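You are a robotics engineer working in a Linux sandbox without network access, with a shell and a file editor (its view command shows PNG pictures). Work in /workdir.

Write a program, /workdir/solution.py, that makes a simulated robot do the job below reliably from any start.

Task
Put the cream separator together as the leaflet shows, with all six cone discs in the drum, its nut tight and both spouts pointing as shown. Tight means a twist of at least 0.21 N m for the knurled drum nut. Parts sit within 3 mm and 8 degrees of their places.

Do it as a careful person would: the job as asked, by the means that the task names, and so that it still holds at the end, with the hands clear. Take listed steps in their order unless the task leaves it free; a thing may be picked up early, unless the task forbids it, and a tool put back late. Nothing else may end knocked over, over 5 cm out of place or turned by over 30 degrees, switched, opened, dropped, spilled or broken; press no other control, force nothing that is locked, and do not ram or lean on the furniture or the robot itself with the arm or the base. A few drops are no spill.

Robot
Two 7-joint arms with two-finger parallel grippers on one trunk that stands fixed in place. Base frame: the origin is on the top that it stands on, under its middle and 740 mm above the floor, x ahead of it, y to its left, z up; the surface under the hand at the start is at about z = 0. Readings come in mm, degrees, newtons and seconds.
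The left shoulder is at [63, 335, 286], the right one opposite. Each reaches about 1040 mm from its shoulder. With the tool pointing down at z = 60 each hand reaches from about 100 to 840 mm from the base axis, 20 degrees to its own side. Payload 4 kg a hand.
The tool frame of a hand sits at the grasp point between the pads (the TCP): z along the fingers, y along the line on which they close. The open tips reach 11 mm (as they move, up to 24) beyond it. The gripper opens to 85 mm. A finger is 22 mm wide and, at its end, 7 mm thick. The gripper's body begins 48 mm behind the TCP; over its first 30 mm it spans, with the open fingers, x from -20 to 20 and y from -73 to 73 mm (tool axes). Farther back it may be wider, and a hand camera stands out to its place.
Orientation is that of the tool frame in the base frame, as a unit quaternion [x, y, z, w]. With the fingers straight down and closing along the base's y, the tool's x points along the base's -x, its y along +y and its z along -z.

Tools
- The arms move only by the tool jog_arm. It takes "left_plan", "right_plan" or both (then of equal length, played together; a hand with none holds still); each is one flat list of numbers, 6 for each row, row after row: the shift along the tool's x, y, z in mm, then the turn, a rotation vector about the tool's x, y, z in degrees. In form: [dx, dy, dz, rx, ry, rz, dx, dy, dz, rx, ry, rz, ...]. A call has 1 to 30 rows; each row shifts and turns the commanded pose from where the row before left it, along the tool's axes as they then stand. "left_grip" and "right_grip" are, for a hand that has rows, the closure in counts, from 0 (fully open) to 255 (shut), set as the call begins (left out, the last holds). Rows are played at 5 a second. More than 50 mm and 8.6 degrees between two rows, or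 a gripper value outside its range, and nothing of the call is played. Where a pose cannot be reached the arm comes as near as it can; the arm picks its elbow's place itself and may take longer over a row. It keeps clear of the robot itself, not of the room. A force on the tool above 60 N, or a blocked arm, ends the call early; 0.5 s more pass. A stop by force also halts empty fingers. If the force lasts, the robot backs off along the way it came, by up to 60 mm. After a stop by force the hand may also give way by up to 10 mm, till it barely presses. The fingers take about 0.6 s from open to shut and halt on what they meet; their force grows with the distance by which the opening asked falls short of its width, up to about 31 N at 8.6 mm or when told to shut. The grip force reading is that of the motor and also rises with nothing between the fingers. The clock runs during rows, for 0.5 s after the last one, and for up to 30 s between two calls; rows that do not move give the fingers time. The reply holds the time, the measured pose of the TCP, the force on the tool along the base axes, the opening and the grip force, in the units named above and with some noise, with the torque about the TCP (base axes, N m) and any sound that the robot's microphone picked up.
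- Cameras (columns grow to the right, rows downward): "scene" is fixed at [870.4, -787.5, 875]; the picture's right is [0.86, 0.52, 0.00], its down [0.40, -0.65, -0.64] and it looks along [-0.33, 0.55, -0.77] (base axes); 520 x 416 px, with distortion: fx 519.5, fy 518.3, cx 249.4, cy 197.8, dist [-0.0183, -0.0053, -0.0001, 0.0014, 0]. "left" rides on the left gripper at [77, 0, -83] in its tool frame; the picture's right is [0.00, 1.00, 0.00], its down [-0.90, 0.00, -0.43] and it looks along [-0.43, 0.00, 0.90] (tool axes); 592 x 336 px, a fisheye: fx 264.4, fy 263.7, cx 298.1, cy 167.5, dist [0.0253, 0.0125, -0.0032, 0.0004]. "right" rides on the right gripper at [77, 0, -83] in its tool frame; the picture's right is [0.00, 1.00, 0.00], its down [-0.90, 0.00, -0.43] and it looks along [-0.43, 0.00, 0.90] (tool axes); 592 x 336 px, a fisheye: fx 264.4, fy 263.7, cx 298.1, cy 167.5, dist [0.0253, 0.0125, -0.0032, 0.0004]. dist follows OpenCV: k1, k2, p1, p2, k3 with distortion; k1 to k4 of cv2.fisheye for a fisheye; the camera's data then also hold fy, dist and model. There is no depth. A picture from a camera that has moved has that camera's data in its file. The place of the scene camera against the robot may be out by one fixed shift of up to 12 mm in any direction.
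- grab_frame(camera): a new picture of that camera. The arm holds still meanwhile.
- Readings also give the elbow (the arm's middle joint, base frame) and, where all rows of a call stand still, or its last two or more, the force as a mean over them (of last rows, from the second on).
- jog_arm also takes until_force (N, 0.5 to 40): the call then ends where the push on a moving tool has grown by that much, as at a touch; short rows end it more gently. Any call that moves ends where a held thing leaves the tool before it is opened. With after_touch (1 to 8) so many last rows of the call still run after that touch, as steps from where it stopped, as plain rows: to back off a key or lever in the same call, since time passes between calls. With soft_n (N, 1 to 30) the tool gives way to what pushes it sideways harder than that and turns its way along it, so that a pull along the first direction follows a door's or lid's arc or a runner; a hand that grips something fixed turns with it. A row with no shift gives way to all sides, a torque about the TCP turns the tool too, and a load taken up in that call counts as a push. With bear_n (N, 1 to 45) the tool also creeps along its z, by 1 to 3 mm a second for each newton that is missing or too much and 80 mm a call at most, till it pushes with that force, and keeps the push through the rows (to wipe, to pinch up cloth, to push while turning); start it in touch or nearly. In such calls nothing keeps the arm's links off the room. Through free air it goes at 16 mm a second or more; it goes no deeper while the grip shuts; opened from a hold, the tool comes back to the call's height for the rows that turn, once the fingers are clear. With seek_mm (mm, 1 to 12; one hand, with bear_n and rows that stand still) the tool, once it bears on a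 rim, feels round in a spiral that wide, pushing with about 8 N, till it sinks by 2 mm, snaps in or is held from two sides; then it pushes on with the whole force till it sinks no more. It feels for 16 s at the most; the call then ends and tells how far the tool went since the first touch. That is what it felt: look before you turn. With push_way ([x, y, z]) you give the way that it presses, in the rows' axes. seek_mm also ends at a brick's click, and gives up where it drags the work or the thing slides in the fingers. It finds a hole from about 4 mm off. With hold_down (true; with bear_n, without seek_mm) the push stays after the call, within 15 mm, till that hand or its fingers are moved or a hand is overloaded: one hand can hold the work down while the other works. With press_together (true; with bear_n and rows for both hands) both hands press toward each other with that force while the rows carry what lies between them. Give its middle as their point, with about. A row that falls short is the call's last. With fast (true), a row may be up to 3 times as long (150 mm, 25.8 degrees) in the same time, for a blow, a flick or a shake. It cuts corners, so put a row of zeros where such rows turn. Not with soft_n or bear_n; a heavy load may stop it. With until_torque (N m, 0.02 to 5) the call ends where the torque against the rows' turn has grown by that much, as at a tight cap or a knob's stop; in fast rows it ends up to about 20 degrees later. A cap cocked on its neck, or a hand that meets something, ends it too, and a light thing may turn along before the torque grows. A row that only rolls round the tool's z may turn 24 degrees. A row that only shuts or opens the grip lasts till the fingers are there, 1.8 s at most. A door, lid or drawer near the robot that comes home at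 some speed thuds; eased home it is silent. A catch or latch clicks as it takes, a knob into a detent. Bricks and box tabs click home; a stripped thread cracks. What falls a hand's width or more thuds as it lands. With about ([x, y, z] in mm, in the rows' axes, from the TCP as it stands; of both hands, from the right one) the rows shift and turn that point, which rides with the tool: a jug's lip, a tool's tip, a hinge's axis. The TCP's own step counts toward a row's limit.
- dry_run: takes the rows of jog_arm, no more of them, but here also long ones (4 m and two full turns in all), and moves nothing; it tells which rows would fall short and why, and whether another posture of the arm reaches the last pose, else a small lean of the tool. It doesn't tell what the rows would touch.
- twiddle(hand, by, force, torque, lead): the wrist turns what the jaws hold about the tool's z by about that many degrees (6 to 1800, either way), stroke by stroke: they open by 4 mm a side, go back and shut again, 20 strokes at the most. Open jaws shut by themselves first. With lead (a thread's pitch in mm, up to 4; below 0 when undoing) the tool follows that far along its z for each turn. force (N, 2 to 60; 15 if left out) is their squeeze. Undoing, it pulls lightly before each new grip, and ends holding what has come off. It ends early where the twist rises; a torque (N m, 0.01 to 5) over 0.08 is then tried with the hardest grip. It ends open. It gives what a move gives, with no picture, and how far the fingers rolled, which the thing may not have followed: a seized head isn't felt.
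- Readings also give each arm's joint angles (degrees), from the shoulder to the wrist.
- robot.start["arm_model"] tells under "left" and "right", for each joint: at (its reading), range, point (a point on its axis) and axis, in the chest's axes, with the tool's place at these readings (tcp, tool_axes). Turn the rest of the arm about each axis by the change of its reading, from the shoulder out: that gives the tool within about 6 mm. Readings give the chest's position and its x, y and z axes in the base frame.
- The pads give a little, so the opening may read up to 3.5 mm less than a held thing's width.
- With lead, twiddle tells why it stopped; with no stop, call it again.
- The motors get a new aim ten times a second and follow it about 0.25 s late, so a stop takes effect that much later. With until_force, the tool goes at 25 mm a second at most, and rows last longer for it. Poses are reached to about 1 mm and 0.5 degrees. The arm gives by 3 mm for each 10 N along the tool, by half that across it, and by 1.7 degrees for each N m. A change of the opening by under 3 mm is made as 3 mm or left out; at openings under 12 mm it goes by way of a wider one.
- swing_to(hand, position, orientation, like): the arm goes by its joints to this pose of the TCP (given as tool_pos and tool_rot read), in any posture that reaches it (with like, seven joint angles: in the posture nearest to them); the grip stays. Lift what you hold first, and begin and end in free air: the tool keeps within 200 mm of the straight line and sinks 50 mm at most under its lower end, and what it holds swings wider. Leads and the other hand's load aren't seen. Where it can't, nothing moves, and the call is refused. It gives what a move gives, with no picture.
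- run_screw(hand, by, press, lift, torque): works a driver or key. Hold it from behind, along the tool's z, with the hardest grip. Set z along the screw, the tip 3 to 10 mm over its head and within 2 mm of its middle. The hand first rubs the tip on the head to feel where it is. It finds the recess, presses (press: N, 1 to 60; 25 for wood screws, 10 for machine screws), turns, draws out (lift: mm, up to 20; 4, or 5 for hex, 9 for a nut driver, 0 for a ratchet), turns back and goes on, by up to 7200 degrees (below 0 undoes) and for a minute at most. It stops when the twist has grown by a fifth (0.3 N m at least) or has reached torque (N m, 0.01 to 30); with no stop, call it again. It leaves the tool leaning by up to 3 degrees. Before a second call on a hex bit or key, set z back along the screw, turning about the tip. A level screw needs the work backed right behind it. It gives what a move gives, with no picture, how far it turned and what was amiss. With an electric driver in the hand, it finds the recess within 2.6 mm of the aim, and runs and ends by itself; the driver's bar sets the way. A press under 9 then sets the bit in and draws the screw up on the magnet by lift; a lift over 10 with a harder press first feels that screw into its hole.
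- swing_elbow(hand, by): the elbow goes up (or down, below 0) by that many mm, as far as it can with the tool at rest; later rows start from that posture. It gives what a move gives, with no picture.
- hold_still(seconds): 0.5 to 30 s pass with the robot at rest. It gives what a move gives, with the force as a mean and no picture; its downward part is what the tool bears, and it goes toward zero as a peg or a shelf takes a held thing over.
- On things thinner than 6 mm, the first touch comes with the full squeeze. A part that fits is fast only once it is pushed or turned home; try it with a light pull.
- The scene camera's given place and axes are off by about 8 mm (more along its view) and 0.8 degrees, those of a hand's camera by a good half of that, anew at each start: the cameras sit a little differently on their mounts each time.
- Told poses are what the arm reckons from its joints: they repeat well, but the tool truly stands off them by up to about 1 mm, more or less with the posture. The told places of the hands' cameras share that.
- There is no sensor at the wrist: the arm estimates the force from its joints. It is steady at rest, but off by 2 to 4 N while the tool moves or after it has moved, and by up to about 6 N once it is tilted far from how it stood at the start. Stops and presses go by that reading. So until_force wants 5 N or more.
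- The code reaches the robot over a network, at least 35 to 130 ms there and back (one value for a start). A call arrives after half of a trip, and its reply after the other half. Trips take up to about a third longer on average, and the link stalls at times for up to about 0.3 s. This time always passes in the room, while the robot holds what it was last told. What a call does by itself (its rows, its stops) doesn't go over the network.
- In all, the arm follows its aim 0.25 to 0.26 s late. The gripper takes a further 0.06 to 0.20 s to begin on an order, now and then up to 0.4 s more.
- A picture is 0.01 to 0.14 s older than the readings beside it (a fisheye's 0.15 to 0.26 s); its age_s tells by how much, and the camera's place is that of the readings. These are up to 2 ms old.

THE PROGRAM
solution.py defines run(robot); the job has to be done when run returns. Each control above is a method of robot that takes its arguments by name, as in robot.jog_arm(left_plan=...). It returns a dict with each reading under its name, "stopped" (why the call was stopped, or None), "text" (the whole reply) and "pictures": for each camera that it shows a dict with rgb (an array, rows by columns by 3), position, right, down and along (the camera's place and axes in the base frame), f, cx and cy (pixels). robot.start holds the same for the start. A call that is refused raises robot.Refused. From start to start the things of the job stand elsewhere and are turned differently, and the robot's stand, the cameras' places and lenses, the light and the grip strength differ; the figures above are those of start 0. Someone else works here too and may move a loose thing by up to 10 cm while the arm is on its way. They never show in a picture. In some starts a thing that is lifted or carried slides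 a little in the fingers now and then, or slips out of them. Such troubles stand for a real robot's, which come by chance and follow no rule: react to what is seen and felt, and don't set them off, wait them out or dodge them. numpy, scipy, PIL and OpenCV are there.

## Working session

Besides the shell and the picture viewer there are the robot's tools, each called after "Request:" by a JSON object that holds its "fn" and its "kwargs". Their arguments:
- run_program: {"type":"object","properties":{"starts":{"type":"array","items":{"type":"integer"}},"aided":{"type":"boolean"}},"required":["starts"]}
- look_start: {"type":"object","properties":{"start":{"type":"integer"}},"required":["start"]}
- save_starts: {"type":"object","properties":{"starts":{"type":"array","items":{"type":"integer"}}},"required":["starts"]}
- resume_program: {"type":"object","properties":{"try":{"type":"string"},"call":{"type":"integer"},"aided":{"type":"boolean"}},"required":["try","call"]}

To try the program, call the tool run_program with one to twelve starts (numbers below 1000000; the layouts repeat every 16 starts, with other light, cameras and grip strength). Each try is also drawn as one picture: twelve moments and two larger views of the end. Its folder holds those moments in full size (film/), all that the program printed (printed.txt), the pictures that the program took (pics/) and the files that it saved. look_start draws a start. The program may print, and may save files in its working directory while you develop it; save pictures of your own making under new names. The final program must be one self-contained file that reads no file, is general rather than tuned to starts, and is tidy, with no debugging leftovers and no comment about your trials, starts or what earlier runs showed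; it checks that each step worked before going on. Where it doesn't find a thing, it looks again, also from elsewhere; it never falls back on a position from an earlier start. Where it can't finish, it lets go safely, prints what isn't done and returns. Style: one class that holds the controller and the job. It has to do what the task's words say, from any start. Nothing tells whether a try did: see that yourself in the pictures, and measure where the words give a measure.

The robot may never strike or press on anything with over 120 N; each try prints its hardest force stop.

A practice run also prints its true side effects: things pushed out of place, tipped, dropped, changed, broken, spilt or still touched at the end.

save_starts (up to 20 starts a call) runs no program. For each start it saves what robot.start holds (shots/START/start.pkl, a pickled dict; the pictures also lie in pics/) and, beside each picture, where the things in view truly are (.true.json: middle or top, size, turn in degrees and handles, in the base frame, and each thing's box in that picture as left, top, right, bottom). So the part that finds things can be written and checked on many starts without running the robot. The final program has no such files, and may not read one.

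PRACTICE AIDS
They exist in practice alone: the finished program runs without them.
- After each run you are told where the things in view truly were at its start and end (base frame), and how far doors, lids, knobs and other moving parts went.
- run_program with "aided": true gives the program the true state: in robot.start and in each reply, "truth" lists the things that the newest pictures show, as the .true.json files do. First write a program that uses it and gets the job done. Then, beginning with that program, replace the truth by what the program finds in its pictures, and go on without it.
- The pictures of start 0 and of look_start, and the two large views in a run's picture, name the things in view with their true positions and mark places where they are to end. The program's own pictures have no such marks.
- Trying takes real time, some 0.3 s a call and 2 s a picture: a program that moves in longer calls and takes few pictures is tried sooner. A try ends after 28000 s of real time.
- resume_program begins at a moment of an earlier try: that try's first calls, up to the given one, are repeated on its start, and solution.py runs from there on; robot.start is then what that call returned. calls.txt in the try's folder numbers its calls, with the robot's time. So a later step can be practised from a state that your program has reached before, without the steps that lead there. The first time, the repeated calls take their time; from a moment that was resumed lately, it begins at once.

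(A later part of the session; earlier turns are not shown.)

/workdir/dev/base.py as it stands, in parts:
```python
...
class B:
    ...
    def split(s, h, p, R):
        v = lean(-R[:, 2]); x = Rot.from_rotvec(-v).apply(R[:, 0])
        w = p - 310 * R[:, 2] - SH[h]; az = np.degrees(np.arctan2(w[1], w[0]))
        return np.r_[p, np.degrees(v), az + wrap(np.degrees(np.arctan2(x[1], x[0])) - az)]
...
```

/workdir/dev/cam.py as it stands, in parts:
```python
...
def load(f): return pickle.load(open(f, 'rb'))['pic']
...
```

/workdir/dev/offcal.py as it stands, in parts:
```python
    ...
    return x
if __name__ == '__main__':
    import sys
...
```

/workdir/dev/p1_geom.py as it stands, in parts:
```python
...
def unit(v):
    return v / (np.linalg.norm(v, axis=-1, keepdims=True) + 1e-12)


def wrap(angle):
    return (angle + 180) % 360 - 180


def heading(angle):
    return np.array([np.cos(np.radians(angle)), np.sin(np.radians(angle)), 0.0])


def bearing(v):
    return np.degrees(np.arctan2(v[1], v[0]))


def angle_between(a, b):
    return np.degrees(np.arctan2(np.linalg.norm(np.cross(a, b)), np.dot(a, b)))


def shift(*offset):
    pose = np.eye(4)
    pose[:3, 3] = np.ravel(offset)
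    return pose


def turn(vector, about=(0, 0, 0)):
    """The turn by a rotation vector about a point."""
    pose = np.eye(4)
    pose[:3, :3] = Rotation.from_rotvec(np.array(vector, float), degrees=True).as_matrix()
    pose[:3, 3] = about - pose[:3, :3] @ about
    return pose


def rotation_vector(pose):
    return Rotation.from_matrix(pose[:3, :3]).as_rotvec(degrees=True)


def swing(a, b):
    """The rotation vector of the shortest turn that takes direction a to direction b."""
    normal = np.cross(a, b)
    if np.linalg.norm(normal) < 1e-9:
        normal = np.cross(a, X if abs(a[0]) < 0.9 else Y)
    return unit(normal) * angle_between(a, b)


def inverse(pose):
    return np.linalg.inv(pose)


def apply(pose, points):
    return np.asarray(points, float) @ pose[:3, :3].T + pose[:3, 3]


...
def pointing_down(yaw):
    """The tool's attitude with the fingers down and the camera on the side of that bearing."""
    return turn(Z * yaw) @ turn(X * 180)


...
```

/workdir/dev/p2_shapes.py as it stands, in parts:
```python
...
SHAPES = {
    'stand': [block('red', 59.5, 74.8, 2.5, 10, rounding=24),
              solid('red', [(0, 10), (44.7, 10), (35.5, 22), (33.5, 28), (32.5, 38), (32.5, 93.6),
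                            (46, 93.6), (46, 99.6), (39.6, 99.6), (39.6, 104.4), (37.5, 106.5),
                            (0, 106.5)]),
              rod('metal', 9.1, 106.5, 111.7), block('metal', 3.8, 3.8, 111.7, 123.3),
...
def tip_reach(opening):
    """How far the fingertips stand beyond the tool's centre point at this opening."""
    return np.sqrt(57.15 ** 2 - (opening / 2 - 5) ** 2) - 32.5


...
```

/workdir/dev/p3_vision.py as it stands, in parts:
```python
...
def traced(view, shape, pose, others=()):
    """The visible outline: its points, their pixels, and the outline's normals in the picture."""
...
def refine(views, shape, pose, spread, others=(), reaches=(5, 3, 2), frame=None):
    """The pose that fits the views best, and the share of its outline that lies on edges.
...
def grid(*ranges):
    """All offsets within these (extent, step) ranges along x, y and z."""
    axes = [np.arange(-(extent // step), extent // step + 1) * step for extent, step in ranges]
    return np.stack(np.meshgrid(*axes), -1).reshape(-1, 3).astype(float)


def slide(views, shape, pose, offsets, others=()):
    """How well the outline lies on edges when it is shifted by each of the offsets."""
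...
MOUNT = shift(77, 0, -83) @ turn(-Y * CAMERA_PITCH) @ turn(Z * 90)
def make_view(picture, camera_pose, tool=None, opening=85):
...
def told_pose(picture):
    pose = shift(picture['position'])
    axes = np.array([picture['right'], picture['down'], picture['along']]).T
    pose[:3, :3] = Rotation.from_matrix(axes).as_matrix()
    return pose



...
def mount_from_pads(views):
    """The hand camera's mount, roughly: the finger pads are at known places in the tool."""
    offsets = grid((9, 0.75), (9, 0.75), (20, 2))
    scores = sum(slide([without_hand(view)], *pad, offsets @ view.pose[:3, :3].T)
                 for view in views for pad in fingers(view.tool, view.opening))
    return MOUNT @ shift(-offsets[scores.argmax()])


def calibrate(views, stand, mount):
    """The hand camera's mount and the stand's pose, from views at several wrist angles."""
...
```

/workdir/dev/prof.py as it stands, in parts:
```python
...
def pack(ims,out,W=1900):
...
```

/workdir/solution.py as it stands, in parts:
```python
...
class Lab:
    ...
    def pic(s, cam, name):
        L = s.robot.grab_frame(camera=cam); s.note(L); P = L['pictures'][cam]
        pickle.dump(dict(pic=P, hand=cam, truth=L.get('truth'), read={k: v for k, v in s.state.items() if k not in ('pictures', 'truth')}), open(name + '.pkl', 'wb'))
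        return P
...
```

```bash
cd /workdir/dev; cat > p4_arm.py <<'EOF'

# ---------------------------------------------------------------------------------- the arms

HANDS = ('right', 'left')
SIDE = {'right': -1, 'left': 1}
SHOULDER = {hand: np.array([62, 335 * SIDE[hand], 286.0]) for hand in HANDS}
UPPER_ARM, FOREARM, HAND = 421, 314, 310


def elbow_for(hand, tool):
    """The highest place of the elbow for a tool pose, and the wrist's place."""
    wrist = tool[:3, 3] - HAND * tool[:3, 2]
    span = wrist - SHOULDER[hand]
    length = np.linalg.norm(span)
    along = min((length ** 2 + UPPER_ARM ** 2 - FOREARM ** 2) / (2 * length), UPPER_ARM)
    upward = unit(Z - span * span[2] / length ** 2)
    return (SHOULDER[hand] + along * span / length + np.sqrt(UPPER_ARM ** 2 - along ** 2) * upward,
            wrist)


def slack(hand, tool):
    """How far the arm stays within its limits at a tool pose, roughly in degrees."""
    elbow, wrist = elbow_for(hand, tool)
    length = np.linalg.norm(wrist - SHOULDER[hand])
    forearm = (wrist - elbow) @ tool[:3, :3]
    bend = angle_between(forearm, Z)
    return min((724 - length) / 2, (length - 260) / 2, 113 - bend, bend - 12,
               160 - abs(bearing(forearm)))


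def outward(hand, place):
    """The bearing of a place from the shoulder: the yaw at which the wrist is least twisted."""
    return bearing(place - SHOULDER[hand])


def straight_way(hand, start, goal, step):
    """Poses from start to goal, one for each row; the wrist turns the way round that it can."""
    def coordinates(tool):
        lean = swing(-Z, tool[:3, 2])
        middle = outward(hand, elbow_for(hand, tool)[1])
        yaw = bearing((turn(-lean) @ tool)[:3, 0])
        return np.r_[tool[:3, 3], lean, middle + wrap(yaw - middle)]

    first = coordinates(start)
    change = coordinates(goal) - first
    turning = np.linalg.norm(change[3:6]) + abs(change[6])
    count = max(1, int(np.ceil(max(np.linalg.norm(change[:3]) / step, turning / 8.2))))
    return [shift(c[:3]) @ turn(c[3:6]) @ pointing_down(c[6])
            for c in first + np.outer(np.arange(1, count + 1) / count, change)]


def raised(pose, height):
    return shift(Z * height) @ pose


def hand_points(opening):
    """Points all over the fingers, the gripper, its camera and the wrist, in the tool's frame."""
    tip, half = tip_reach(opening), opening / 2
    boxes = [((-11, half, tip - 12), (11, half + 7, tip), 5),
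             ((-14, half, tip - 30), (14, half + 15, tip - 12), 9),
             ((-20, half, -48), (20, half + 28, tip - 30), 13),
             ((-20, 0, -78), (20, 50 + 0.27 * opening, -48), 14),
             ((40, 0, -100), (92, 15, -66), 15),
             ((-40, 0, -100), (40, 40, -78), 16), ((-44, 0, -310), (44, 44, -140), 30)]
    points = np.vstack([
        np.stack(np.meshgrid(*(np.linspace(a, b, int((b - a) / step) + 2) for a, b in zip(low, high))),
                 -1).reshape(-1, 3) for low, high, step in boxes])
    return np.vstack([points, points * (1, -1, 1)])


def skin_of(shape):
    return np.vstack([apply(piece.pose, piece.skin.reshape(-1, 3)) for piece in shape])


CELL, MAP_CORNER, MAP_SIZE = 2, np.array([0, -1000]), (500, 1000)


def cells_of(points):
    return tuple(np.clip((points[:, :2] - MAP_CORNER) / CELL + 0.5, 0,
                         np.subtract(MAP_SIZE, 1)).astype(int).T)


def height_map(bodies, margin):
    """The height of the bodies over the table top, each grown sideways by the margin."""
    heights = np.zeros(MAP_SIZE, np.float32)
    for shape, pose in bodies:
        points = apply(pose, skin_of(shape))
        np.maximum.at(heights, cells_of(points), points[:, 2])
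    size = 2 * round(margin / CELL) + 1
    return cv2.dilate(heights, cv2.getStructuringElement(cv2.MORPH_ELLIPSE, (size, size)))


def headroom(heights, tool, points):
    """How far the points, which ride with the tool, stay above everything beneath them."""
    points = apply(tool, points)
    return (points[:, 2] - heights[cells_of(points)]).min()
EOF
cat > p5_job.py <<'EOF'

# ---------------------------------------------------------------------------------- the job

def step_of(kind, seat, entry, width, tips, yaw=None, leans=(0, 8, -8, 16, -16), drop=0):
    """One step of the leaflet.

    seat: the part's height on the stand. entry: how far above that it meets what guides it.
    width, tips: the width that the fingers grip, and the height of their tips on the part.
    yaw: its turn against the stand, if that matters. drop: how far above its seat it is let go.
    """
    return SimpleNamespace(kind=kind, seat=shift(0, 0, seat) @ turn(Z * (yaw or 0)), entry=entry,
                           width=width, tips=tips, round=yaw is None, leans=leans, drop=drop,
                           way=-Z)


CRANK = SimpleNamespace(kind='crank', entry=27, width=5.8, round=False, drop=0, way=-X,
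                        seat=shift(55, 0, 74.4) @ turn(Y * 90))
LEAFLET = [
    CRANK,
    step_of('drum bottom', 111.7, 12, 16, 57),
    step_of('sealing ring', 127.7, 67, 58, 0, leans=(0,), drop=2),
    *(step_of('cone disc', 130 + 4 * k, 65 - 4 * k, 48, -3, leans=(0,), drop=max(7 - 4 * k, 2))
      for k in range(6)),
    step_of('drum hood', 131.7, 63, 58.2, 10),
    step_of('drum nut', 181, 14, 28.2, 2, leans=(0,)),
    step_of('skim milk spout', 99.6, 95, 79.4, 62.5, yaw=230, leans=(0, 5, -5, 10, -10)),
    step_of('cream spout', 161.6, 33, 79.4, 36.5, yaw=310, leans=(0, 5, -5, 10, -10)),
    step_of('float chamber', 197.6, 6, 79.4, 36.5, leans=(0, 5, -5, 10, -10)),
    step_of('float', 209.3, 6, 11.4, 15, leans=(0, 10, -10, 20, -20)),
    step_of('milk tank', 233.6, 6, 5.5, 60, leans=(0,)),
    step_of('tap', 245.3, 18, 21.6, 77, leans=(0, 8, -8, 16, -16, 24, -24)),
]
FLAT = (4, 4, 0.3, 0.03, 0.03, 5)
LOOSE = (4, 4, 4, 8, 8, 8)


def grasps(step):
    """The ways to hold a part: the tool's pose in the part's frame, and how awkward each is."""
    behind = shift(0, 0, -tip_reach(step.width))
    if step.kind == 'crank':
        lying = shift(0, 0, 21.5) @ turn(-X * 90) @ turn(Z * 180)
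        for lean in (28, 22, 34):
            corner = shift(-23, 0, -7.5) @ pointing_down(0) @ turn(-Y * lean) @ shift(-11, 0, 0)
            yield lying @ corner @ behind, abs(lean - 28)
        return
    for lean in step.leans:
        aside = np.sign(lean) * min(abs(lean) / 3, 4)
        tips = step.tips + (11 - abs(aside)) * np.sin(np.radians(abs(lean)))
        grasp = shift(0, 0, tips) @ pointing_down(0) @ turn(Y * lean) @ shift(aside, 0, 0) @ behind
        holds = [grasp]
        if step.kind == 'milk tank':
            holds = [turn(-X * side * 6.3, (0, side * 69.4, tips)) @ shift(0, side * 69.4, 0) @ grasp
                     for side in (-1, 1)]
        for hold in holds:
            for spin in range(0, 360, 15):
                yield turn(Z * spin) @ hold, abs(lean)


class Assembler:
    """Drives both arms and puts the separator together."""

    def __init__(self, robot):
        self.robot, self.state = robot, robot.start
        self.mount = dict.fromkeys(HANDS, MOUNT)
        self.stand = {}
        self.things = []
        self.fitted = []
        self.load = None

    # ------------------------------------------------------------------ moving

    def tool(self, hand):
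        pose = shift(self.state[f'{hand}_tool_pos'])
        pose[:3, :3] = Rotation.from_quat(self.state[f'{hand}_tool_rot']).as_matrix()
        return pose

    def opening(self, hand):
        return self.state[f'{hand}_opening']

    def play(self, hand, rows, opening=None, **options):
        """Plays the rows; tells whether they ran to their end."""
        if opening is not None:
            options[f'{hand}_grip'] = int(np.clip(round((85.3 - opening) / 0.3345), 0, 255))
        for first in range(0, len(rows), 30):
            options[f'{hand}_plan'] = np.ravel(rows[first:first + 30]).tolist()
            self.state = self.robot.jog_arm(**options)
            if self.state['stopped'] or 'out of reach' in self.state['text']:
                return False
        return True

    def move(self, hand, *goals, step=45, rest=0, **options):
        poses = [self.tool(hand)]
        for goal in goals:
            poses += straight_way(hand, poses[-1], goal, step)
        rows = [np.r_[change[:3, 3], rotation_vector(change)]
                for change in (inverse(a) @ b for a, b in zip(poses, poses[1:]))]
        return self.play(hand, rows + [np.zeros(6)] * rest, **options)

    def grip(self, hand, opening):
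        self.play(hand, [np.zeros(6)], opening)

    def settle(self, hand, goal):
        for _ in range(4):
            change = inverse(self.tool(hand)) @ goal
            if np.linalg.norm(change[:3, 3]) < 0.25 and np.linalg.norm(rotation_vector(change)) < 0.15:
                break
            self.move(hand, goal, step=20, rest=1)

    def bodies(self, but=None, machine=True):
        """All that is known to stand on the table."""
        found = [(SHAPES[t.kind], t.pose) for t in self.things if t is not but]
        if machine and self.stand:
            found += self.machine(next(iter(self.stand)))
        return found

    def machine(self, hand):
        stand = self.stand[hand]
        return [(SHAPES['stand'], stand), *((SHAPES[s.kind], stand @ s.seat) for s in self.fitted)]

    def travel(self, hand, goal, opening=None):
        """Takes the tool and its load to the goal, over everything on the way."""
        points = hand_points(self.opening(hand))
        if opening is not None:
            points = np.vstack([points, hand_points(opening)])
        if self.load:
            points = np.vstack([points, apply(self.load.held, skin_of(SHAPES[self.load.kind])[::5])])
        start = self.tool(hand)
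        heights = height_map(self.bodies(), 16)
        way = [start, *straight_way(hand, start, goal, 44)]
        needed = np.array([pose[2, 3] + 22 - headroom(heights, pose, points) for pose in way])
        needed = np.maximum(needed, np.maximum(np.r_[needed[1:], 0], np.r_[0, needed[:-1]]))
        needed = np.maximum(needed, [pose[2, 3] for pose in way])
        levels = np.minimum(np.maximum.accumulate(needed), np.maximum.accumulate(needed[::-1])[::-1])
        way = [raised(pose, level - pose[2, 3]) for pose, level in zip(way, levels)]
        way = way[levels[0] < start[2, 3] + 1:] + [goal] * int(levels[-1] > goal[2, 3] + 0.01)
        if not self.move(hand, *way, step=49, rest=1, opening=opening):
            raise RuntimeError(f'the {hand} arm was stopped on its way')

    def park(self, hand):
        if SIDE[hand] * self.tool(hand)[1, 3] < 440 or self.tool(hand)[2, 3] < 280:
            self.travel(hand, shift(470, SIDE[hand] * 450, 300) @ pointing_down(0))

    # ------------------------------------------------------------------ seeing

    def look(self, hand):
        picture = self.robot.grab_frame(camera=hand)['pictures'][hand]
        tool = told_pose(picture) @ inverse(MOUNT)
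        tool[:3, 3] = self.tool(hand)[:3, 3]
        return make_view(picture, tool @ self.mount[hand], tool, self.opening(hand))

    def measure_stand(self, hand, stand):
        middle = outward(hand, stand[:3, 3])
        place = stand[:3, 3] - 25 * heading(middle) + 195 * Z
        views = []
        for turned in (-120, 0, 120):
            self.travel(hand, shift(place) @ pointing_down(middle + turned))
            views.append(self.look(hand))
        offsets = grid((10, 1), (10, 1), (0, 1))
        stand = shift(offsets[slide(views, SHAPES['stand'], stand, offsets).argmax()]) @ stand
        self.mount[hand], self.stand[hand], score = calibrate(views, stand, self.mount[hand])
        return score

    def locate(self, hand, thing):
        view = self.look(hand)
        shape, others = SHAPES[thing.kind], self.bodies(thing)
        offsets = grid((8, 1), (8, 1), (0, 1))
        pose = shift(offsets[slide([view], shape, thing.pose, offsets, others).argmax()]) @ thing.pose
        thing.pose, score = refine([view], shape, pose, FLAT, others, (3, 2, 2))
        return score

    # ------------------------------------------------------------------ handling

    def seat_for(self, hand, step, held, yaw=None):
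        """The tool's pose that puts a part held like this on its seat."""
        stand = self.stand[hand]
        tool = stand @ step.seat @ inverse(held)
        if step.round:
            tool = turn(Z * (yaw - bearing(tool[:3, 0])), stand[:3, 3]) @ tool
        return tool

    def plan(self, step, thing, hands):
        """The hand, the grasp and the wrist's yaw at the stand that suit a part best."""
        wide = min(step.width + 18, 85.3)
        points = np.vstack([hand_points(wide), hand_points(step.width)])
        maps = [height_map(self.bodies(thing), margin) for margin in (2, 6, 12)]
        top = apply(thing.pose, skin_of(SHAPES[thing.kind]))[:, 2].max()
        best, at_stand = None, {}
        for hand in hands:
            middle = outward(hand, self.stand[hand][:3, 3])
            for grasp, awkward in grasps(step):
                tool = thing.pose @ grasp
                above = raised(tool, top + 22 - apply(tool, points)[:, 2].min())
                ease = min(slack(hand, tool), slack(hand, above))
                room = sum(headroom(heights, tool, points) > 0.5 for heights in maps)
                if ease < 0 or not room:
                    continue
                key = (hand, (grasp[2] if step.round else grasp).round(3).tobytes())
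                if key not in at_stand:
                    options = []
                    for turned in range(-135, 136, 15) if step.round else [0]:
                        seated = self.seat_for(hand, step, inverse(grasp), middle + turned)
                        ready = shift(-self.stand[hand][:3, :3] @ step.way * (step.entry + 16)) @ seated
                        spare = min(slack(hand, seated), slack(hand, ready), 10)
                        options.append((spare - abs(turned) / 60, spare, middle + turned))
                    at_stand[key] = max(options)
                merit, spare, yaw = at_stand[key]
                twist = abs(wrap(bearing(tool[:3, 0]) - outward(hand, tool[:3, 3])))
                merit += min(ease, 10) + 8 * room - awkward * 0.7 - twist / 40
                if spare >= 0 and (best is None or merit > best.merit):
                    best = SimpleNamespace(merit=merit, hand=hand, grasp=grasp, yaw=yaw, above=above,
                                           wide=wide)
        return best

    def pick(self, step, thing):
        plan = self.plan(step, thing, HANDS)
        hand = plan.hand
        self.park(HANDS[hand == 'right'])
        self.travel(hand, plan.above, plan.wide)
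        self.locate(hand, thing)
        plan = self.plan(step, thing, [hand])
        tool = thing.pose @ plan.grasp
        self.move(hand, raised(tool, plan.above[2, 3] - tool[2, 3]), raised(tool, 10), step=20)
        self.settle(hand, raised(tool, 10))
        self.move(hand, tool, step=5, until_force=10)
        self.settle(hand, tool)
        self.grip(hand, 0)
        self.things = [t for t in self.things if t is not thing]
        thing.held = inverse(self.tool(hand)) @ thing.pose
        self.load = thing
        self.move(hand, raised(self.tool(hand), 32), step=12)
        return plan

    def sight_load(self, hand, step):
        """Measures the part in the hand and the stand under it."""
        view, part = self.look(hand), self.load
        shape, machine = SHAPES[part.kind], self.machine(hand)
        pose, score = refine([view], shape, view.tool @ part.held, (2, 1, 0.7, 1, 3, 1), machine, (4, 2, 2),
                             view.tool @ shift(0, 0, tip_reach(step.width) - 5))
        part.held = inverse(view.tool) @ pose
        whole = [moved_piece(piece, inverse(self.stand[hand]) @ where)
                 for pieces, where in machine for piece in pieces]
        self.stand[hand], seen = refine([view], whole, self.stand[hand], (0.7, 0.7, 0.3, 0.02, 0.02, 0.2),
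                                        [(shape, pose)], (3, 2))
        return score, seen

    def line_up(self, hand, step, yaw):
        def ready():
            back = -self.stand[hand][:3, :3] @ step.way * (step.entry + 7)
            return shift(back) @ self.seat_for(hand, step, self.load.held, yaw)

        self.travel(hand, ready())
        for _ in range(3):
            before = ready()
            self.sight_load(hand, step)
            self.settle(hand, ready())
            if np.abs((ready() - before)[:3] @ np.diag([60, 60, 60, 1])).max() < 2:
                break
        return self.seat_for(hand, step, self.load.held, yaw)

    def push(self, hand, goal, way, force=7):
        """Goes toward the goal till something resists; tells how far it stays short."""
        self.move(hand, goal, step=5, until_force=force)
        return (goal - self.tool(hand))[:3, 3] @ way

    def let_go(self, hand, step, gap=12):
        self.grip(hand, min(step.width + gap, 85.3))
        self.load = None


def moved_piece(piece, pose):
    return SimpleNamespace(**{**vars(piece), 'pose': pose @ piece.pose, 'middle': apply(pose, piece.middle)})
EOF
cat > x_debug.py <<'EOF'

import pickle, time as _time
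np.set_printoptions(suppress=True, linewidth=200, precision=2)
def fmt(p): return f'{p[:3,3].round(2)} z{(p[:3,2][:2]*57.3).round(1)} yaw {bearing(p[:3,0]):.1f}'
class Spy:
    """counts calls, logs the unusual lines of replies"""
    def __init__(s, robot, n=0): s.r, s.n, s.start, s.Refused = robot, n, robot.start, robot.Refused; s.truth = {}; s.note(robot.start)
    def note(s, L):
        for t in L.get('truth') or []:
            if t['name'] != 'cone disc': s.truth[t['name']] = t
            else:
                s.truth['discs'] = [d for d in s.truth.get('discs', []) if np.linalg.norm(np.subtract(t['centre'], d['centre'])) > 2] + [t]
    def __getattr__(s, name):
        def call(**kw):
            L = getattr(s.r, name)(**kw); s.n += 1; s.note(L); s.last = L
            extra = [l for l in L['text'].split('\n') if l and not l.startswith(('left_', 'right_', 'chest', 'time', 'truth', 'hardest', 'stops so')) and 'joints allow' not in l]
            if extra and name != 'grab_frame': print(f'   ![{s.n}]', ' | '.join(extra)[:420])
            return L
        return call
class Dev(Assembler):
    tag = ''; npic = 0
    def look(s, hand):
        L = s.robot.grab_frame(camera=hand); P = L['pictures'][hand]
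        tool = told_pose(P) @ inverse(MOUNT); tool[:3, 3] = s.tool(hand)[:3, 3]
        v = make_view(P, tool @ s.mount[hand], tool, s.opening(hand)); s.view = v
        s.pname = f'p{s.robot.n:04d}_{hand[0]}_{s.tag}'.replace(' ', '_')
        pickle.dump(dict(pic=P, hand=hand, truth=L.get('truth'), read={k: x for k, x in s.state.items() if k not in ('pictures', 'truth')}, world=s.world()), open(s.pname + '.pkl', 'wb'))
        return v
    def world(s): return {k: x for k, x in vars(s).items() if k not in ('robot', 'state', 'view')}
    def snap(s, name):
        pickle.dump((s.world(), s.robot.truth), open(f'snap{s.robot.n}.pkl', 'wb')); print(f'== snap {s.robot.n} t={s.state["time"]} {name}')
    def restore(s, f):
        w, s.robot.truth = pickle.load(open(f, 'rb')); vars(s).update(w); s.robot.n = int(f.split('snap')[-1][:-4])
    def show(s, h, tag=''):
        L = s.state
        print(f'  {tag} pos', L[h + '_tool_pos'], 'F', L[h + '_force'], 'T', L[h + '_wrist_torque'], 'open', L[h + '_opening'], L[h + '_finger_force'], 'q', [int(x) for x in L[h + '_joint angles']], 'elb', round(L[h + '_elbow'][2] - elbow_for(h, s.tool(h))[0][2]))
    def tru(s, name):
        t = s.robot.truth.get({'cone disc': 'discs'}.get(name, name))
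        if t is None: return
        if name == 'cone disc': print('  truth', [(d['centre'], d['tilt']) for d in s.robot.last.get('truth') or [] if d['name'] == name and d['centre'][2] > 60])
        else: print('  truth', t['centre'], 'yaw', t['yaw'], 'tilt', t['tilt'], t['foot_top_z'])
    def locate(s, hand, thing):
        a = thing.pose; r = super().locate(hand, thing); print(f'  locate {r:.2f}', fmt(thing.pose), 'moved', (thing.pose - a)[:3, 3].round(1), s.pname); return r
    def sight_load(s, hand, step):
        a, b = s.load.held, s.stand[hand]; r = super().sight_load(hand, step); d = s.load.held @ inverse(a)
        print('  sight', np.round(r, 2), 'held d', (s.load.held - a)[:3, 3].round(2), rotation_vector(d).round(1), 'stand d', (s.stand[hand] - b)[:3, 3].round(2), 'open', s.opening(hand), s.pname); return r
    def settle(s, hand, goal):
        n = s.robot.n; e0 = (s.tool(hand) - goal)[:3, 3]; super().settle(hand, goal)
        print('  settle', e0.round(1), '->', (s.tool(hand) - goal)[:3, 3].round(2), rotation_vector(s.tool(hand) @ inverse(goal)).round(2), s.robot.n - n)
    def from_truth(s):
        T = s.robot.truth; s.things = []
        def add(kind, pose): s.things.append(SimpleNamespace(kind=kind, pose=pose))
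        def at(t, off=(0, 0, 0), yaw=0):
            c = np.array(t['centre'], float) + apply(turn(Z * t['yaw']), off); c[2] = t['foot_top_z'][0]; return shift(c) @ turn(Z * (t['yaw'] + yaw))
        for k in ('drum bottom', 'sealing ring', 'drum hood', 'float', 'float chamber', 'milk tank'): add(k, at(T[k]))
        for d in T['discs']: add('cone disc', at(d))
        add('skim milk spout', at(T['skim milk spout'], (13.5, 19, 0), 230)); add('cream spout', at(T['cream spout'], (-13.5, 19, 0), 310))
        c = T['crank']; add('crank', shift(c['centre']) @ turn(Z * (c['yaw'] - 90)) @ shift(27, -34.5, 0) @ turn(-X * 90) @ turn(Z * 180))
        p = at(T['sealing ring'], (85, 80, 0)); p[2, 3] = 10; add('tap', p)
        return at(T['separator stand'], (-11, 0, 0))
EOF
cat > build.sh <<'EOF'
#!/bin/bash
cd /workdir/dev; cat p1_geom.py p2_shapes.py p3_vision.py p4_arm.py p5_job.py "$@" > ../solution.py; python3 -c "import ast;ast.parse(open('../solution.py').read())"
EOF
chmod +x build.sh
cat > e6.py <<'EOF'
def run(robot):
    b = Dev(Spy(robot))
    for h, ys in (('left', (120, 400)), ('right', (-520, -230))):
        vs = []
        for y in ys:
            b.tag = 'over'; b.travel(h, shift(590, y, 300) @ pointing_down(0)); vs.append(b.look(h))
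        b.mount[h] = mount_from_pads(vs)
        if h == 'left': b.park(h)
    S = b.from_truth(); b.things.append(SimpleNamespace(kind='drum nut', pose=shift(454, -534, 0)))
    b.tag = 'cal'
    print(b.measure_stand('right', S), fmt(b.stand['right'])); b.park('right')
    print(b.measure_stand('left', S), fmt(b.stand['left']))
    b.snap('calibrated')
    step = CRANK; b.tag = step.kind; thing = [t for t in b.things if t.kind == step.kind][0]
    plan = b.pick(step, thing); h = plan.hand; b.show(h, 'picked'); b.look(h)
    b.snap('picked')
    goal = b.line_up(h, step, plan.yaw); b.show(h, 'lined'); b.look(h)
    b.snap('lined')
    way = b.stand[h][:3, :3] @ step.way
    print('short', b.push(h, shift(way * 8) @ goal, way)); b.show(h, 'pushed'); b.look(h); b.tru('crank')
    b.snap('pushed')
EOF
./build.sh x_debug.py e6.py
cat > t4.py <<'EOF'
exec(open('../solution.py').read())
import time
class R: 
    start={}; Refused=Exception
b=Dev(Spy(R)); 
import glob
for f in glob.glob('../runs/006_start4/?_over*.pkl'): b.robot.note(pickle.load(open(f,'rb')))
S=b.from_truth(); b.things.append(SimpleNamespace(kind='drum nut', pose=shift(454, -534, 0))); b.stand=dict(left=S,right=S)
for step in LEAFLET:
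    th=[t for t in b.things if t.kind==step.kind][0]; t0=time.time()
    p=b.plan(step,th,HANDS)
    if p: 
        tool=th.pose@p.grasp; st=b.seat_for(p.hand,step,inverse(p.grasp),p.yaw)
        print(step.kind,p.hand,round(p.merit,1),fmt(tool),'|',fmt(st),round(time.time()-t0,2))
    else: print(step.kind,None)
    b.things=[t for t in b.things if t is not th]; b.fitted.append(step)
EOF
python3 t4.py
```

```text
crank None
drum bottom right 43.9 [ 471.   -413.     91.57] z[-0. -0.] yaw -13.0 | [520.   -86.   193.27] z[ 0. -0.] yaw 28.5 0.12
sealing ring right 44.0 [ 515.   -321.     41.37] z[-0. -0.] yaw -0.0 | [520.   -86.   147.07] z[ 0. -0.] yaw 28.5 0.04
cone disc right 43.8 [ 676.  -406.    39.4] z[-0. -0.] yaw -0.0 | [520.  -86.  148.4] z[ 0. -0.] yaw 28.5 0.04
cone disc right 44.0 [ 675.  -321.    39.4] z[-0. -0.] yaw -0.0 | [520.  -86.  152.4] z[ 0. -0.] yaw 28.5 0.04
cone disc right 43.9 [ 675.  -236.    39.4] z[ 0. -0.] yaw 15.0 | [520.  -86.  156.4] z[ 0. -0.] yaw 28.5 0.05
cone disc right 43.8 [ 596.  -406.    39.4] z[-0. -0.] yaw -15.0 | [520.  -86.  160.4] z[ 0. -0.] yaw 28.5 0.04
cone disc right 44.0 [ 595.  -321.    39.4] z[-0. -0.] yaw -0.0 | [520.  -86.  164.4] z[ 0. -0.] yaw 28.5 0.04
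cone disc right 43.9 [ 595.  -236.    39.4] z[ 0. -0.] yaw 15.0 | [520.  -86.  168.4] z[ 0. -0.] yaw 28.5 0.05
drum hood right 43.8 [673.   -75.    29.32] z[ 0. -0.] yaw 16.0 | [520.   -86.   161.02] z[ 0. -0.] yaw 28.5 0.15
drum nut right 43.9 [ 454.   -534.     25.92] z[-0. -0.] yaw -30.0 | [520.   -86.   206.92] z[ 0. -0.] yaw 28.5 0.05
skim milk spout left 43.9 [630.94 194.28  85.41] z[-0. -0.] yaw -17.0 | [520.   -86.   175.01] z[ 0. -0.] yaw 35.0 0.14
cream spout right 43.9 [524.32 156.85  59.41] z[ 0. -0.] yaw 43.0 | [520.   -86.   211.01] z[-0. -0.] yaw -5.0 0.15
float chamber left 43.9 [653.   369.    59.41] z[ 0. -0.] yaw 6.0 | [520.   -86.   247.01] z[-0. -0.] yaw -42.6 0.13
float right 43.6 [ 410.   -288.     49.65] z[ 0. -0.] yaw 24.0 | [520.   -86.   248.95] z[ 0. -0.] yaw 28.5 0.15
milk tank left 43.7 [424.92 245.05  94.46] z[1.8 6. ] yaw -17.0 | [ 459.13 -124.64  318.06] z[5.3 3.4] yaw -57.6 0.07
tap right 44.0 [ 435.   -236.    111.35] z[ 0. -0.] yaw 15.0 | [520.   -86.   346.65] z[ 0. -0.] yaw 28.5 0.19
```

```bash
cd /workdir/dev; python3 - <<'EOF'
s=open('p5_job.py').read()
s=s.replace("lying = shift(0, 0, 21.5) @ turn(-X * 90) @ turn(Z * 180)","lying = shift(0, 0, 21.5) @ turn(Z * 180) @ turn(X * 90)").replace("shift(-23, 0, -7.5)","shift(-23.5, 0, -5)")
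open('p5_job.py','w').write(s)
EOF
./build.sh x_debug.py e6.py; python3 t4.py | head -1
```

```text
crank None
```

Request:
{"fn": "run_program", "kwargs": {"starts": [4], "aided": true}}

```text
start 4: the program crashed; ended at 0 s after 0 calls; force stops 0; side effects: none; picture: runs/008_start4/film.png
truly, at the start (base frame, mm): separator stand middle [520.0, -75.0, 62.0], turned 90.0 degrees; crank middle [423.0, 149.0, 21.0], turned 88.0 degrees; drum bottom middle [471.0, -413.0, 52.0], turned 47.0 degrees; sealing ring middle [515.0, -321.0, 24.0], turned 90.0 degrees; cone disc middle [676.0, -406.0, 29.0], turned 90.0 degrees; cone disc middle [675.0, -321.0, 29.0], turned 90.0 degrees; cone disc middle [675.0, -236.0, 29.0], turned 90.0 degrees; cone disc middle [596.0, -406.0, 29.0], turned 90.0 degrees; cone disc middle [595.0, -321.0, 29.0], turned 90.0 degrees; cone disc middle [595.0, -236.0, 29.0], turned 90.0 degrees; drum hood middle [673.0, -75.0, 25.0], turned 31.0 degrees; skim milk spout middle [632.0, 171.0, 44.0], turned 38.0 degrees; cream spout middle [527.0, 180.0, 31.0], turned 138.0 degrees; float chamber middle [653.0, 369.0, 31.0], turned -144.0 degrees; float middle [410.0, -288.0, 24.0], turned 84.0 degrees; milk tank middle [446.0, 314.0, 53.0], turned 88.0 degrees
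truly, at the end (base frame, mm): separator stand middle [520.0, -75.0, 62.0], turned 90.0 degrees; crank middle [423.0, 149.0, 21.0], turned 88.0 degrees; drum bottom middle [471.0, -413.0, 52.0], turned 47.0 degrees; sealing ring middle [515.0, -321.0, 24.0], turned 90.0 degrees; cone disc middle [676.0, -406.0, 29.0], turned 90.0 degrees; cone disc middle [675.0, -321.0, 29.0], turned 90.0 degrees; cone disc middle [675.0, -236.0, 29.0], turned 90.0 degrees; cone disc middle [596.0, -406.0, 29.0], turned 90.0 degrees; cone disc middle [595.0, -321.0, 29.0], turned 90.0 degrees; cone disc middle [595.0, -236.0, 29.0], turned 90.0 degrees; drum hood middle [673.0, -75.0, 25.0], turned 31.0 degrees; skim milk spout middle [632.0, 171.0, 44.0], turned 38.0 degrees; cream spout middle [527.0, 180.0, 31.0], turned 138.0 degrees; float chamber middle [653.0, 369.0, 31.0], turned -144.0 degrees; float middle [410.0, -288.0, 24.0], turned 84.0 degrees; milk tank middle [446.0, 314.0, 53.0], turned 88.0 degrees
Traceback (most recent call last):
  File "solution.py", line 873, in run
    b.tag = 'over'; b.travel(h, shift(590, y, 300) @ pointing_down(0)); vs.append(b.look(h))
                    ~~~~~~~~^^^^^^^^^^^^^^^^^^^^^^^^^^^^^^^^^^^^^^^^^^
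  File "solution.py", line 671, in travel
    way = way[levels[0] < start[2, 3] + 1:] + [goal] * int(levels[-1] > goal[2, 3] + 0.01)
          ~~~^^^^^^^^^^^^^^^^^^^^^^^^^^^^^^
TypeError: slice indices must be integers or None or have an __index__ method
```

```bash
cd /workdir/dev; sed -i 's/way = way\[levels\[0\] < start\[2, 3\] + 1:\]/way = way[int(levels[0] < start[2, 3] + 1):]/' p5_job.py
cat > mock.py <<'EOF'
"""kinematic stand-in: catches crashes only"""
import sys, os, pickle, glob, numpy as np
from scipy.spatial.transform import Rotation
G={}; exec(compile(open('/workdir/solution.py').read(),'solution.py','exec'),G)
class Mock:
    Refused=type('Refused',(Exception,),{})
    def __init__(s,d):
        s.s=pickle.load(open('/workdir/shots/4/start.pkl','rb')); s.pic={h:pickle.load(open(f'{d}/{h[0]}_over0.pkl','rb'))['pic'] for h in('left','right')}
        s.s['truth']=[t for f in glob.glob(d+'/?_over*.pkl') for t in pickle.load(open(f,'rb'))['truth']]; s.s.update(stopped=None,text=''); s.start=dict(s.s); s.rows=0
    def pose(s,h):
        p=G['shift'](s.s[h+'_tool_pos']); p[:3,:3]=Rotation.from_quat(s.s[h+'_tool_rot']).as_matrix(); return p
    def jog_arm(s,**k):
        for h in('left','right'):
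            if h+'_plan' in k:
                p=s.pose(h); R=np.reshape(k[h+'_plan'],(-1,6)); assert len(R)<=30
                for r in R:
                    assert np.linalg.norm(r[:3])<=50 and (np.linalg.norm(r[3:])<=8.6 or np.linalg.norm(r[3:5])<1e-6 and abs(r[5])<=24),r
                    p=p@G['motion'](r)
                    if G['slack'](h,p)<-2: print('slack',h,round(G['slack'](h,p)),p[:3,3].round())
                s.s[h+'_tool_pos']=list(p[:3,3]); s.s[h+'_tool_rot']=Rotation.from_matrix(p[:3,:3]).as_quat(); s.s['time']+=.2*len(R)+.6
                if h+'_grip' in k: s.s[h+'_opening']=85.3-.3345*k[h+'_grip']
        return dict(s.s)
    def grab_frame(s,camera):
        P=dict(s.pic[camera]); c=s.pose(camera)@G['MOUNT']; P.update(position=c[:3,3],right=c[:3,0],down=c[:3,1],along=c[:3,2],rgb=np.full_like(P['rgb'],128))
        return dict(s.s,pictures={camera:P})
    def swing_to(s,hand,position,orientation,**k): s.s[hand+'_tool_pos']=position; s.s[hand+'_tool_rot']=orientation; return dict(s.s)
    def __getattr__(s,n): return lambda **k: dict(s.s)
G['mount_from_pads']=lambda v:G['MOUNT']; G['slide']=lambda v,sh,p,o,*a,**k:-np.linalg.norm(o,axis=1)
os.makedirs('/tmp/mock',exist_ok=True); os.chdir('/tmp/mock'); G['run'](Mock('/workdir/runs/006_start4'))
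EOF
cat >> t4.py <<'EOF'
b.from_truth(); b.fitted=[]; th=[t for t in b.things if t.kind=='crank'][0]
for g,a in grasps(CRANK):
    tool=th.pose@g; st=b.seat_for('left',CRANK,inverse(g)); pts=hand_points(24)
    print(fmt(tool),slack('left',tool),[headroom(height_map(b.bodies(th),m),tool,pts) for m in (2,6,12)],fmt(st),slack('left',st))
EOF
./build.sh x_debug.py e6.py; python3 t4.py | tail -3
```

```text
[427.88 135.82  42.89] z[-26.9   0.9] yaw -2.0 42.35704299575333 [np.float64(6.377926243831169), np.float64(6.377926243831169), np.float64(6.377926243831169)] [498.11  -9.5   52.74] z[50.6 -0. ] yaw -0.0 -15.198855061833768
[425.07 135.92  42.94] z[-21.5   0.7] yaw -2.0 50.1111296252513 [np.float64(16.36319716226915), np.float64(16.36319716226915), np.float64(16.36319716226915)] [498.06  -9.5   49.92] z[53.1 -0. ] yaw -0.0 -19.713965704048093
[430.68 135.72  42.55] z[-32.    1.1] yaw -2.0 33.916895103555376 [np.float64(-5.774364996691048), np.float64(-5.774364996691048), np.float64(-5.774364996691048)] [498.45  -9.5   55.54] z[47.5 -0. ] yaw -0.0 -9.343774557657298
```

```bash
cd /workdir/dev; python3 - <<'EOF'
s=open('p4_arm.py').read()
s=s.replace("""    return min((724 - length) / 2, (length - 260) / 2, 113 - bend, bend - 12,
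               160 - abs(bearing(forearm)))""","""    twist = abs(bearing(forearm)) if tool[2, 2] < -0.75 else 0
    return min((724 - length) / 2, (length - 260) / 2, 113 - bend, bend - 12, 160 - twist)""")
open('p4_arm.py','w').write(s)
import pickle
m=pickle.load(open('../shots/4/start.pkl','rb'))['arm_model']['left']
print([j['range'] for j in m['joints']] if 'joints' in m else m)
EOF
./build.sh x_debug.py e6.py; python3 mock.py
```

```text
{'at': [21.4, 39.89, -24.42, 55.71, 15.39, 87.12, 138.64], 'range': [[-175.0, 175.0], [-126.0, 126.0], [-175.0, 175.0], [2.0, 145.0], [-175.0, 175.0], [-117.0, 117.0], [-175.0, 175.0]], 'point': [[60.0, 330.0, -128.3], [62.0, 335.0, 0.0], [189.9, 291.7, 161.5], [311.5, 237.8, 324.6], [463.6, 95.5, 315.8], [542.9, 25.4, 310.5], [542.8, 25.2, 143.1]], 'axis': [[0.0, 0.0, -1.0], [0.3649, 0.931, 0.0], [0.597, -0.234, 0.7673], [0.6277, 0.7319, -0.2652], [0.7491, -0.6605, -0.0501], [0.6614, 0.7501, 0.0], [0.0001, -0.0002, -1.0]], 'slides': [False, False, False, False, False, False, False], 'tcp': [542.8, 25.2, 1.0], 'tool_axes': [[-1.0, 0.0008, -0.0001], [0.0008, 1.0, -0.0002], [0.0001, -0.0002, -1.0]]}
0.0 [520. -86.   0.] z[0. 0.] yaw 90.0
0.0 [520. -86.   0.] z[0. 0.] yaw 90.0
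== snap 22 t=43.99999999999999 calibrated
  locate 0.00 [448.78 113.58  21.  ] z[ 2.  57.3] yaw 178.0 moved [0. 0. 0.] p0024_l_crank
  settle [-0.  0.  0.] -> [-0.  0.  0.] [-0. -0. -0.] 0
  settle [-0. -0.  0.] -> [-0. -0.  0.] [-0. -0. -0.] 0
  picked pos [np.float64(427.8849832959221), np.float64(135.82148854846727), np.float64(74.89476736556499)] F [0.0, 0.0, 0.0] T [0.0, 0.0, 0.0] open 0.0024999999999977263 0.1 q [21, 39, -24, 55, 15, 87, 138] elb 49
== snap 29 t=52.199999999999996 picked
  sight [0. 0.] held d [-0.  0.  0.] [-0. -0.  0.] stand d [0. 0. 0.] open 0.0024999999999977263 p0031_l_crank
  settle [-0. -0.  0.] -> [-0. -0.  0.] [-0.  0. -0.] 0
  lined pos [np.float64(498.10523263443474), np.float64(24.49999999999994), np.float64(52.741930913032746)] F [0.0, 0.0, 0.0] T [0.0, 0.0, 0.0] open 0.0024999999999977263 0.1 q [21, 39, -24, 55, 15, 87, 138] elb 98
== snap 32 t=55.8 lined
short 3.552713678800501e-15
  pushed pos [np.float64(498.10523263443486), np.float64(-17.500000000000014), np.float64(52.74193091303281)] F [0.0, 0.0, 0.0] T [0.0, 0.0, 0.0] open 0.0024999999999977263 0.1 q [21, 39, -24, 55, 15, 87, 138] elb 99
  truth [423.0, 149.0, 21.0] yaw 88.0 tilt 90 [10.0, 32.0]
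== snap 34 t=58.199999999999996 pushed
```

Request:
{"fn": "run_program", "kwargs": {"starts": [4], "aided": true}}

```text
start 4: the program ran to its end; ended at 74 s after 46 calls; force stops 0; side effects: cs crank is still touched; picture: runs/009_start4/film.png
truly, at the start (base frame, mm): separator stand middle [520.0, -75.0, 62.0], turned 90.0 degrees; crank middle [423.0, 149.0, 21.0], turned 88.0 degrees; drum bottom middle [471.0, -413.0, 52.0], turned 47.0 degrees; sealing ring middle [515.0, -321.0, 24.0], turned 90.0 degrees; cone disc middle [676.0, -406.0, 29.0], turned 90.0 degrees; cone disc middle [675.0, -321.0, 29.0], turned 90.0 degrees; cone disc middle [675.0, -236.0, 29.0], turned 90.0 degrees; cone disc middle [596.0, -406.0, 29.0], turned 90.0 degrees; cone disc middle [595.0, -321.0, 29.0], turned 90.0 degrees; cone disc middle [595.0, -236.0, 29.0], turned 90.0 degrees; drum hood middle [673.0, -75.0, 25.0], turned 31.0 degrees; skim milk spout middle [632.0, 171.0, 44.0], turned 38.0 degrees; cream spout middle [527.0, 180.0, 31.0], turned 138.0 degrees; float chamber middle [653.0, 369.0, 31.0], turned -144.0 degrees; float middle [410.0, -288.0, 24.0], turned 84.0 degrees; milk tank middle [446.0, 314.0, 53.0], turned 88.0 degrees
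truly, at the end (base frame, mm): separator stand middle [520.0, -75.0, 62.0], turned 90.0 degrees; crank middle [521.0, 27.0, 47.0], turned 89.0 degrees; drum bottom middle [471.0, -413.0, 52.0], turned 47.0 degrees; sealing ring middle [515.0, -321.0, 24.0], turned 90.0 degrees; cone disc middle [676.0, -406.0, 29.0], turned 90.0 degrees; cone disc middle [675.0, -321.0, 29.0], turned 90.0 degrees; cone disc middle [675.0, -236.0, 29.0], turned 90.0 degrees; cone disc middle [596.0, -406.0, 29.0], turned 90.0 degrees; cone disc middle [595.0, -321.0, 29.0], turned 90.0 degrees; cone disc middle [595.0, -236.0, 29.0], turned 90.0 degrees; drum hood middle [673.0, -75.0, 25.0], turned 31.0 degrees; skim milk spout middle [632.0, 171.0, 44.0], turned 38.0 degrees; cream spout middle [527.0, 180.0, 31.0], turned 138.0 degrees; float chamber middle [653.0, 369.0, 31.0], turned -144.0 degrees; float middle [410.0, -288.0, 24.0], turned 84.0 degrees; milk tank middle [446.0, 314.0, 53.0], turned 88.0 degrees
0.6619466586822512 [520.3  -85.47   0.24] z[ 0. -0.] yaw 90.1
0.6294600612707081 [519.95 -86.55   0.18] z[-0. -0.] yaw 89.8
== snap 22 t=48.1 calibrated
  locate 0.49 [448.55 114.06  20.98] z[ 1.8 57.3] yaw 178.2 moved [-0.2  0.5 -0. ] p0024_l_crank
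  settle [-0.8  0.4  0.1] -> [-0.99  0.26  0.53] [-0.22  0.02  0.  ] 4
  settle [ 0.  -0.1 -0.2] -> [-0.69  0.46 -0.07] [0.04 0.38 0.06] 4
  picked pos [427.9, 137.0, 75.4] F [-0.4, -0.7, -3.3] T [0.21, 0.14, -0.27] open 7.9 25.8 q [24, 49, 7, 83, -13, 75, -10] elb 0
== snap 37 t=64.9 picked
  sight [0.41 0.66] held d [-0.58 -1.1  -0.65] [-0.   1.1  0.2] stand d [0.62 0.35 0.13] open 7.9 p0039_l_crank
  settle [-2.   0.6 -1.5] -> [ 0.1   0.29 -0.11] [-0.09 -0.2   0.15] 4
  lined pos [499.6, 23.8, 52.8] F [-0.3, 1.7, -2.9] T [-0.24, -0.19, -0.21] open 7.9 25.1 q [98, 72, 54, 125, -24, -21, -58] elb -113
== snap 44 t=72.6 lined
   ![45] stopped in row 5 (left hand): the force on the tool changed by as much as was asked; the commanded pose now lies on the row's line, as far along as the tool got
short 31.689863968654507
  pushed pos [499.1, 13.2, 52.7] F [0.2, 2.0, -2.8] T [-0.25, -0.13, -0.24] open 7.9 25.2 q [99, 72, 55, 123, -24, -18, -57] elb -115
  truth [521.0, 27.0, 47.0] yaw 89.0 tilt 1 [9.0, 86.0]
== snap 46 t=74.2 pushed
```

```bash
cd /workdir/dev; cat > pv.py <<'EOF'
"""pv.py run n1 n2 ...: saved pictures with the program's belief at that time (before the fit) or of the next picture (+)"""
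import sys, glob, pickle, os
exec(''.join(open('/workdir/dev/'+f).read() for f in ('p1_geom.py','p2_shapes.py','p3_vision.py','p4_arm.py','p5_job.py','x_debug.py')))
from prof import pack
def pload(f):
    d=pickle.load(open(f,'rb')); b=Dev.__new__(Dev); vars(b).update(d['world']); h=d['hand']; b.state=d['read']
    tool=told_pose(d['pic'])@inverse(MOUNT); tool[:3,3]=d['read'][h+'_tool_pos']
    v=make_view(d['pic'],tool@b.mount[h],tool,d['read'][h+'_opening']); v.rgb=d['pic']['rgb']; v.name=os.path.basename(f)[:-4]; v.hand=h; v.truth=d['truth']
    return v,b
def draw(v,bodies,crop=(148,20,448,320),s=2.1,cols=None):
    im=cv2.resize(v.rgb[crop[1]:crop[3],crop[0]:crop[2]],None,fx=s,fy=s,interpolation=cv2.INTER_CUBIC)
    for i,(sh,p) in enumerate(bodies):
        px=traced(v,sh,p,[b for j,b in enumerate(bodies) if j!=i])[1]
        for u in ((px-crop[:2]+0.5)*s-0.5): cv2.circle(im,tuple(np.round(u*8).astype(int)),7,(cols[i] if cols else (0,255,0)),-1,cv2.LINE_AA,3)
    cv2.putText(im,v.name,(2,14),0,0.5,(0,0,255),2); return im
def belief(v,b):
    B=b.bodies(machine=False)+(b.machine(v.hand) if v.hand in b.stand else []); c=[(0,255,0)]*len(B)
    if b.load: B.append((SHAPES[b.load.kind],v.tool@b.load.held)); c.append((0,255,255))
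    return B,c
def find(run,n): return glob.glob(f'/workdir/runs/{run}/p{int(n):04d}_*.pkl')[0]
if __name__=='__main__':
    run=sys.argv[1]; ims=[]; full='full' in sys.argv; raw='raw' in sys.argv
    for a in sys.argv[2:]:
        if a in('full','raw'): continue
        if ':' in a: run,a=a.split(':')
        v,b=pload(find(run,a)); B,c=belief(v,b)
        ims.append(draw(v,[] if raw else B,cols=c,**(dict(crop=(0,0,592,336),s=1.6) if full else {})))
    pack(ims,'/workdir/v/a.png')
EOF
ls ../runs/009_start4; python3 pv.py 009_start4 37 39 44 46
```

```text
calls.txt
film
film.png
p0002_l_over.pkl
p0004_l_over.pkl
p0007_r_over.pkl
p0009_r_over.pkl
p0011_r_cal.pkl
p0013_r_cal.pkl
p0015_r_cal.pkl
p0018_l_cal.pkl
p0020_l_cal.pkl
p0022_l_cal.pkl
p0024_l_crank.pkl
p0037_l_crank.pkl
p0039_l_crank.pkl
p0044_l_crank.pkl
p0046_l_crank.pkl
pics
printed.txt
snap22.pkl
snap37.pkl
snap44.pkl
snap46.pkl
solution.py
```

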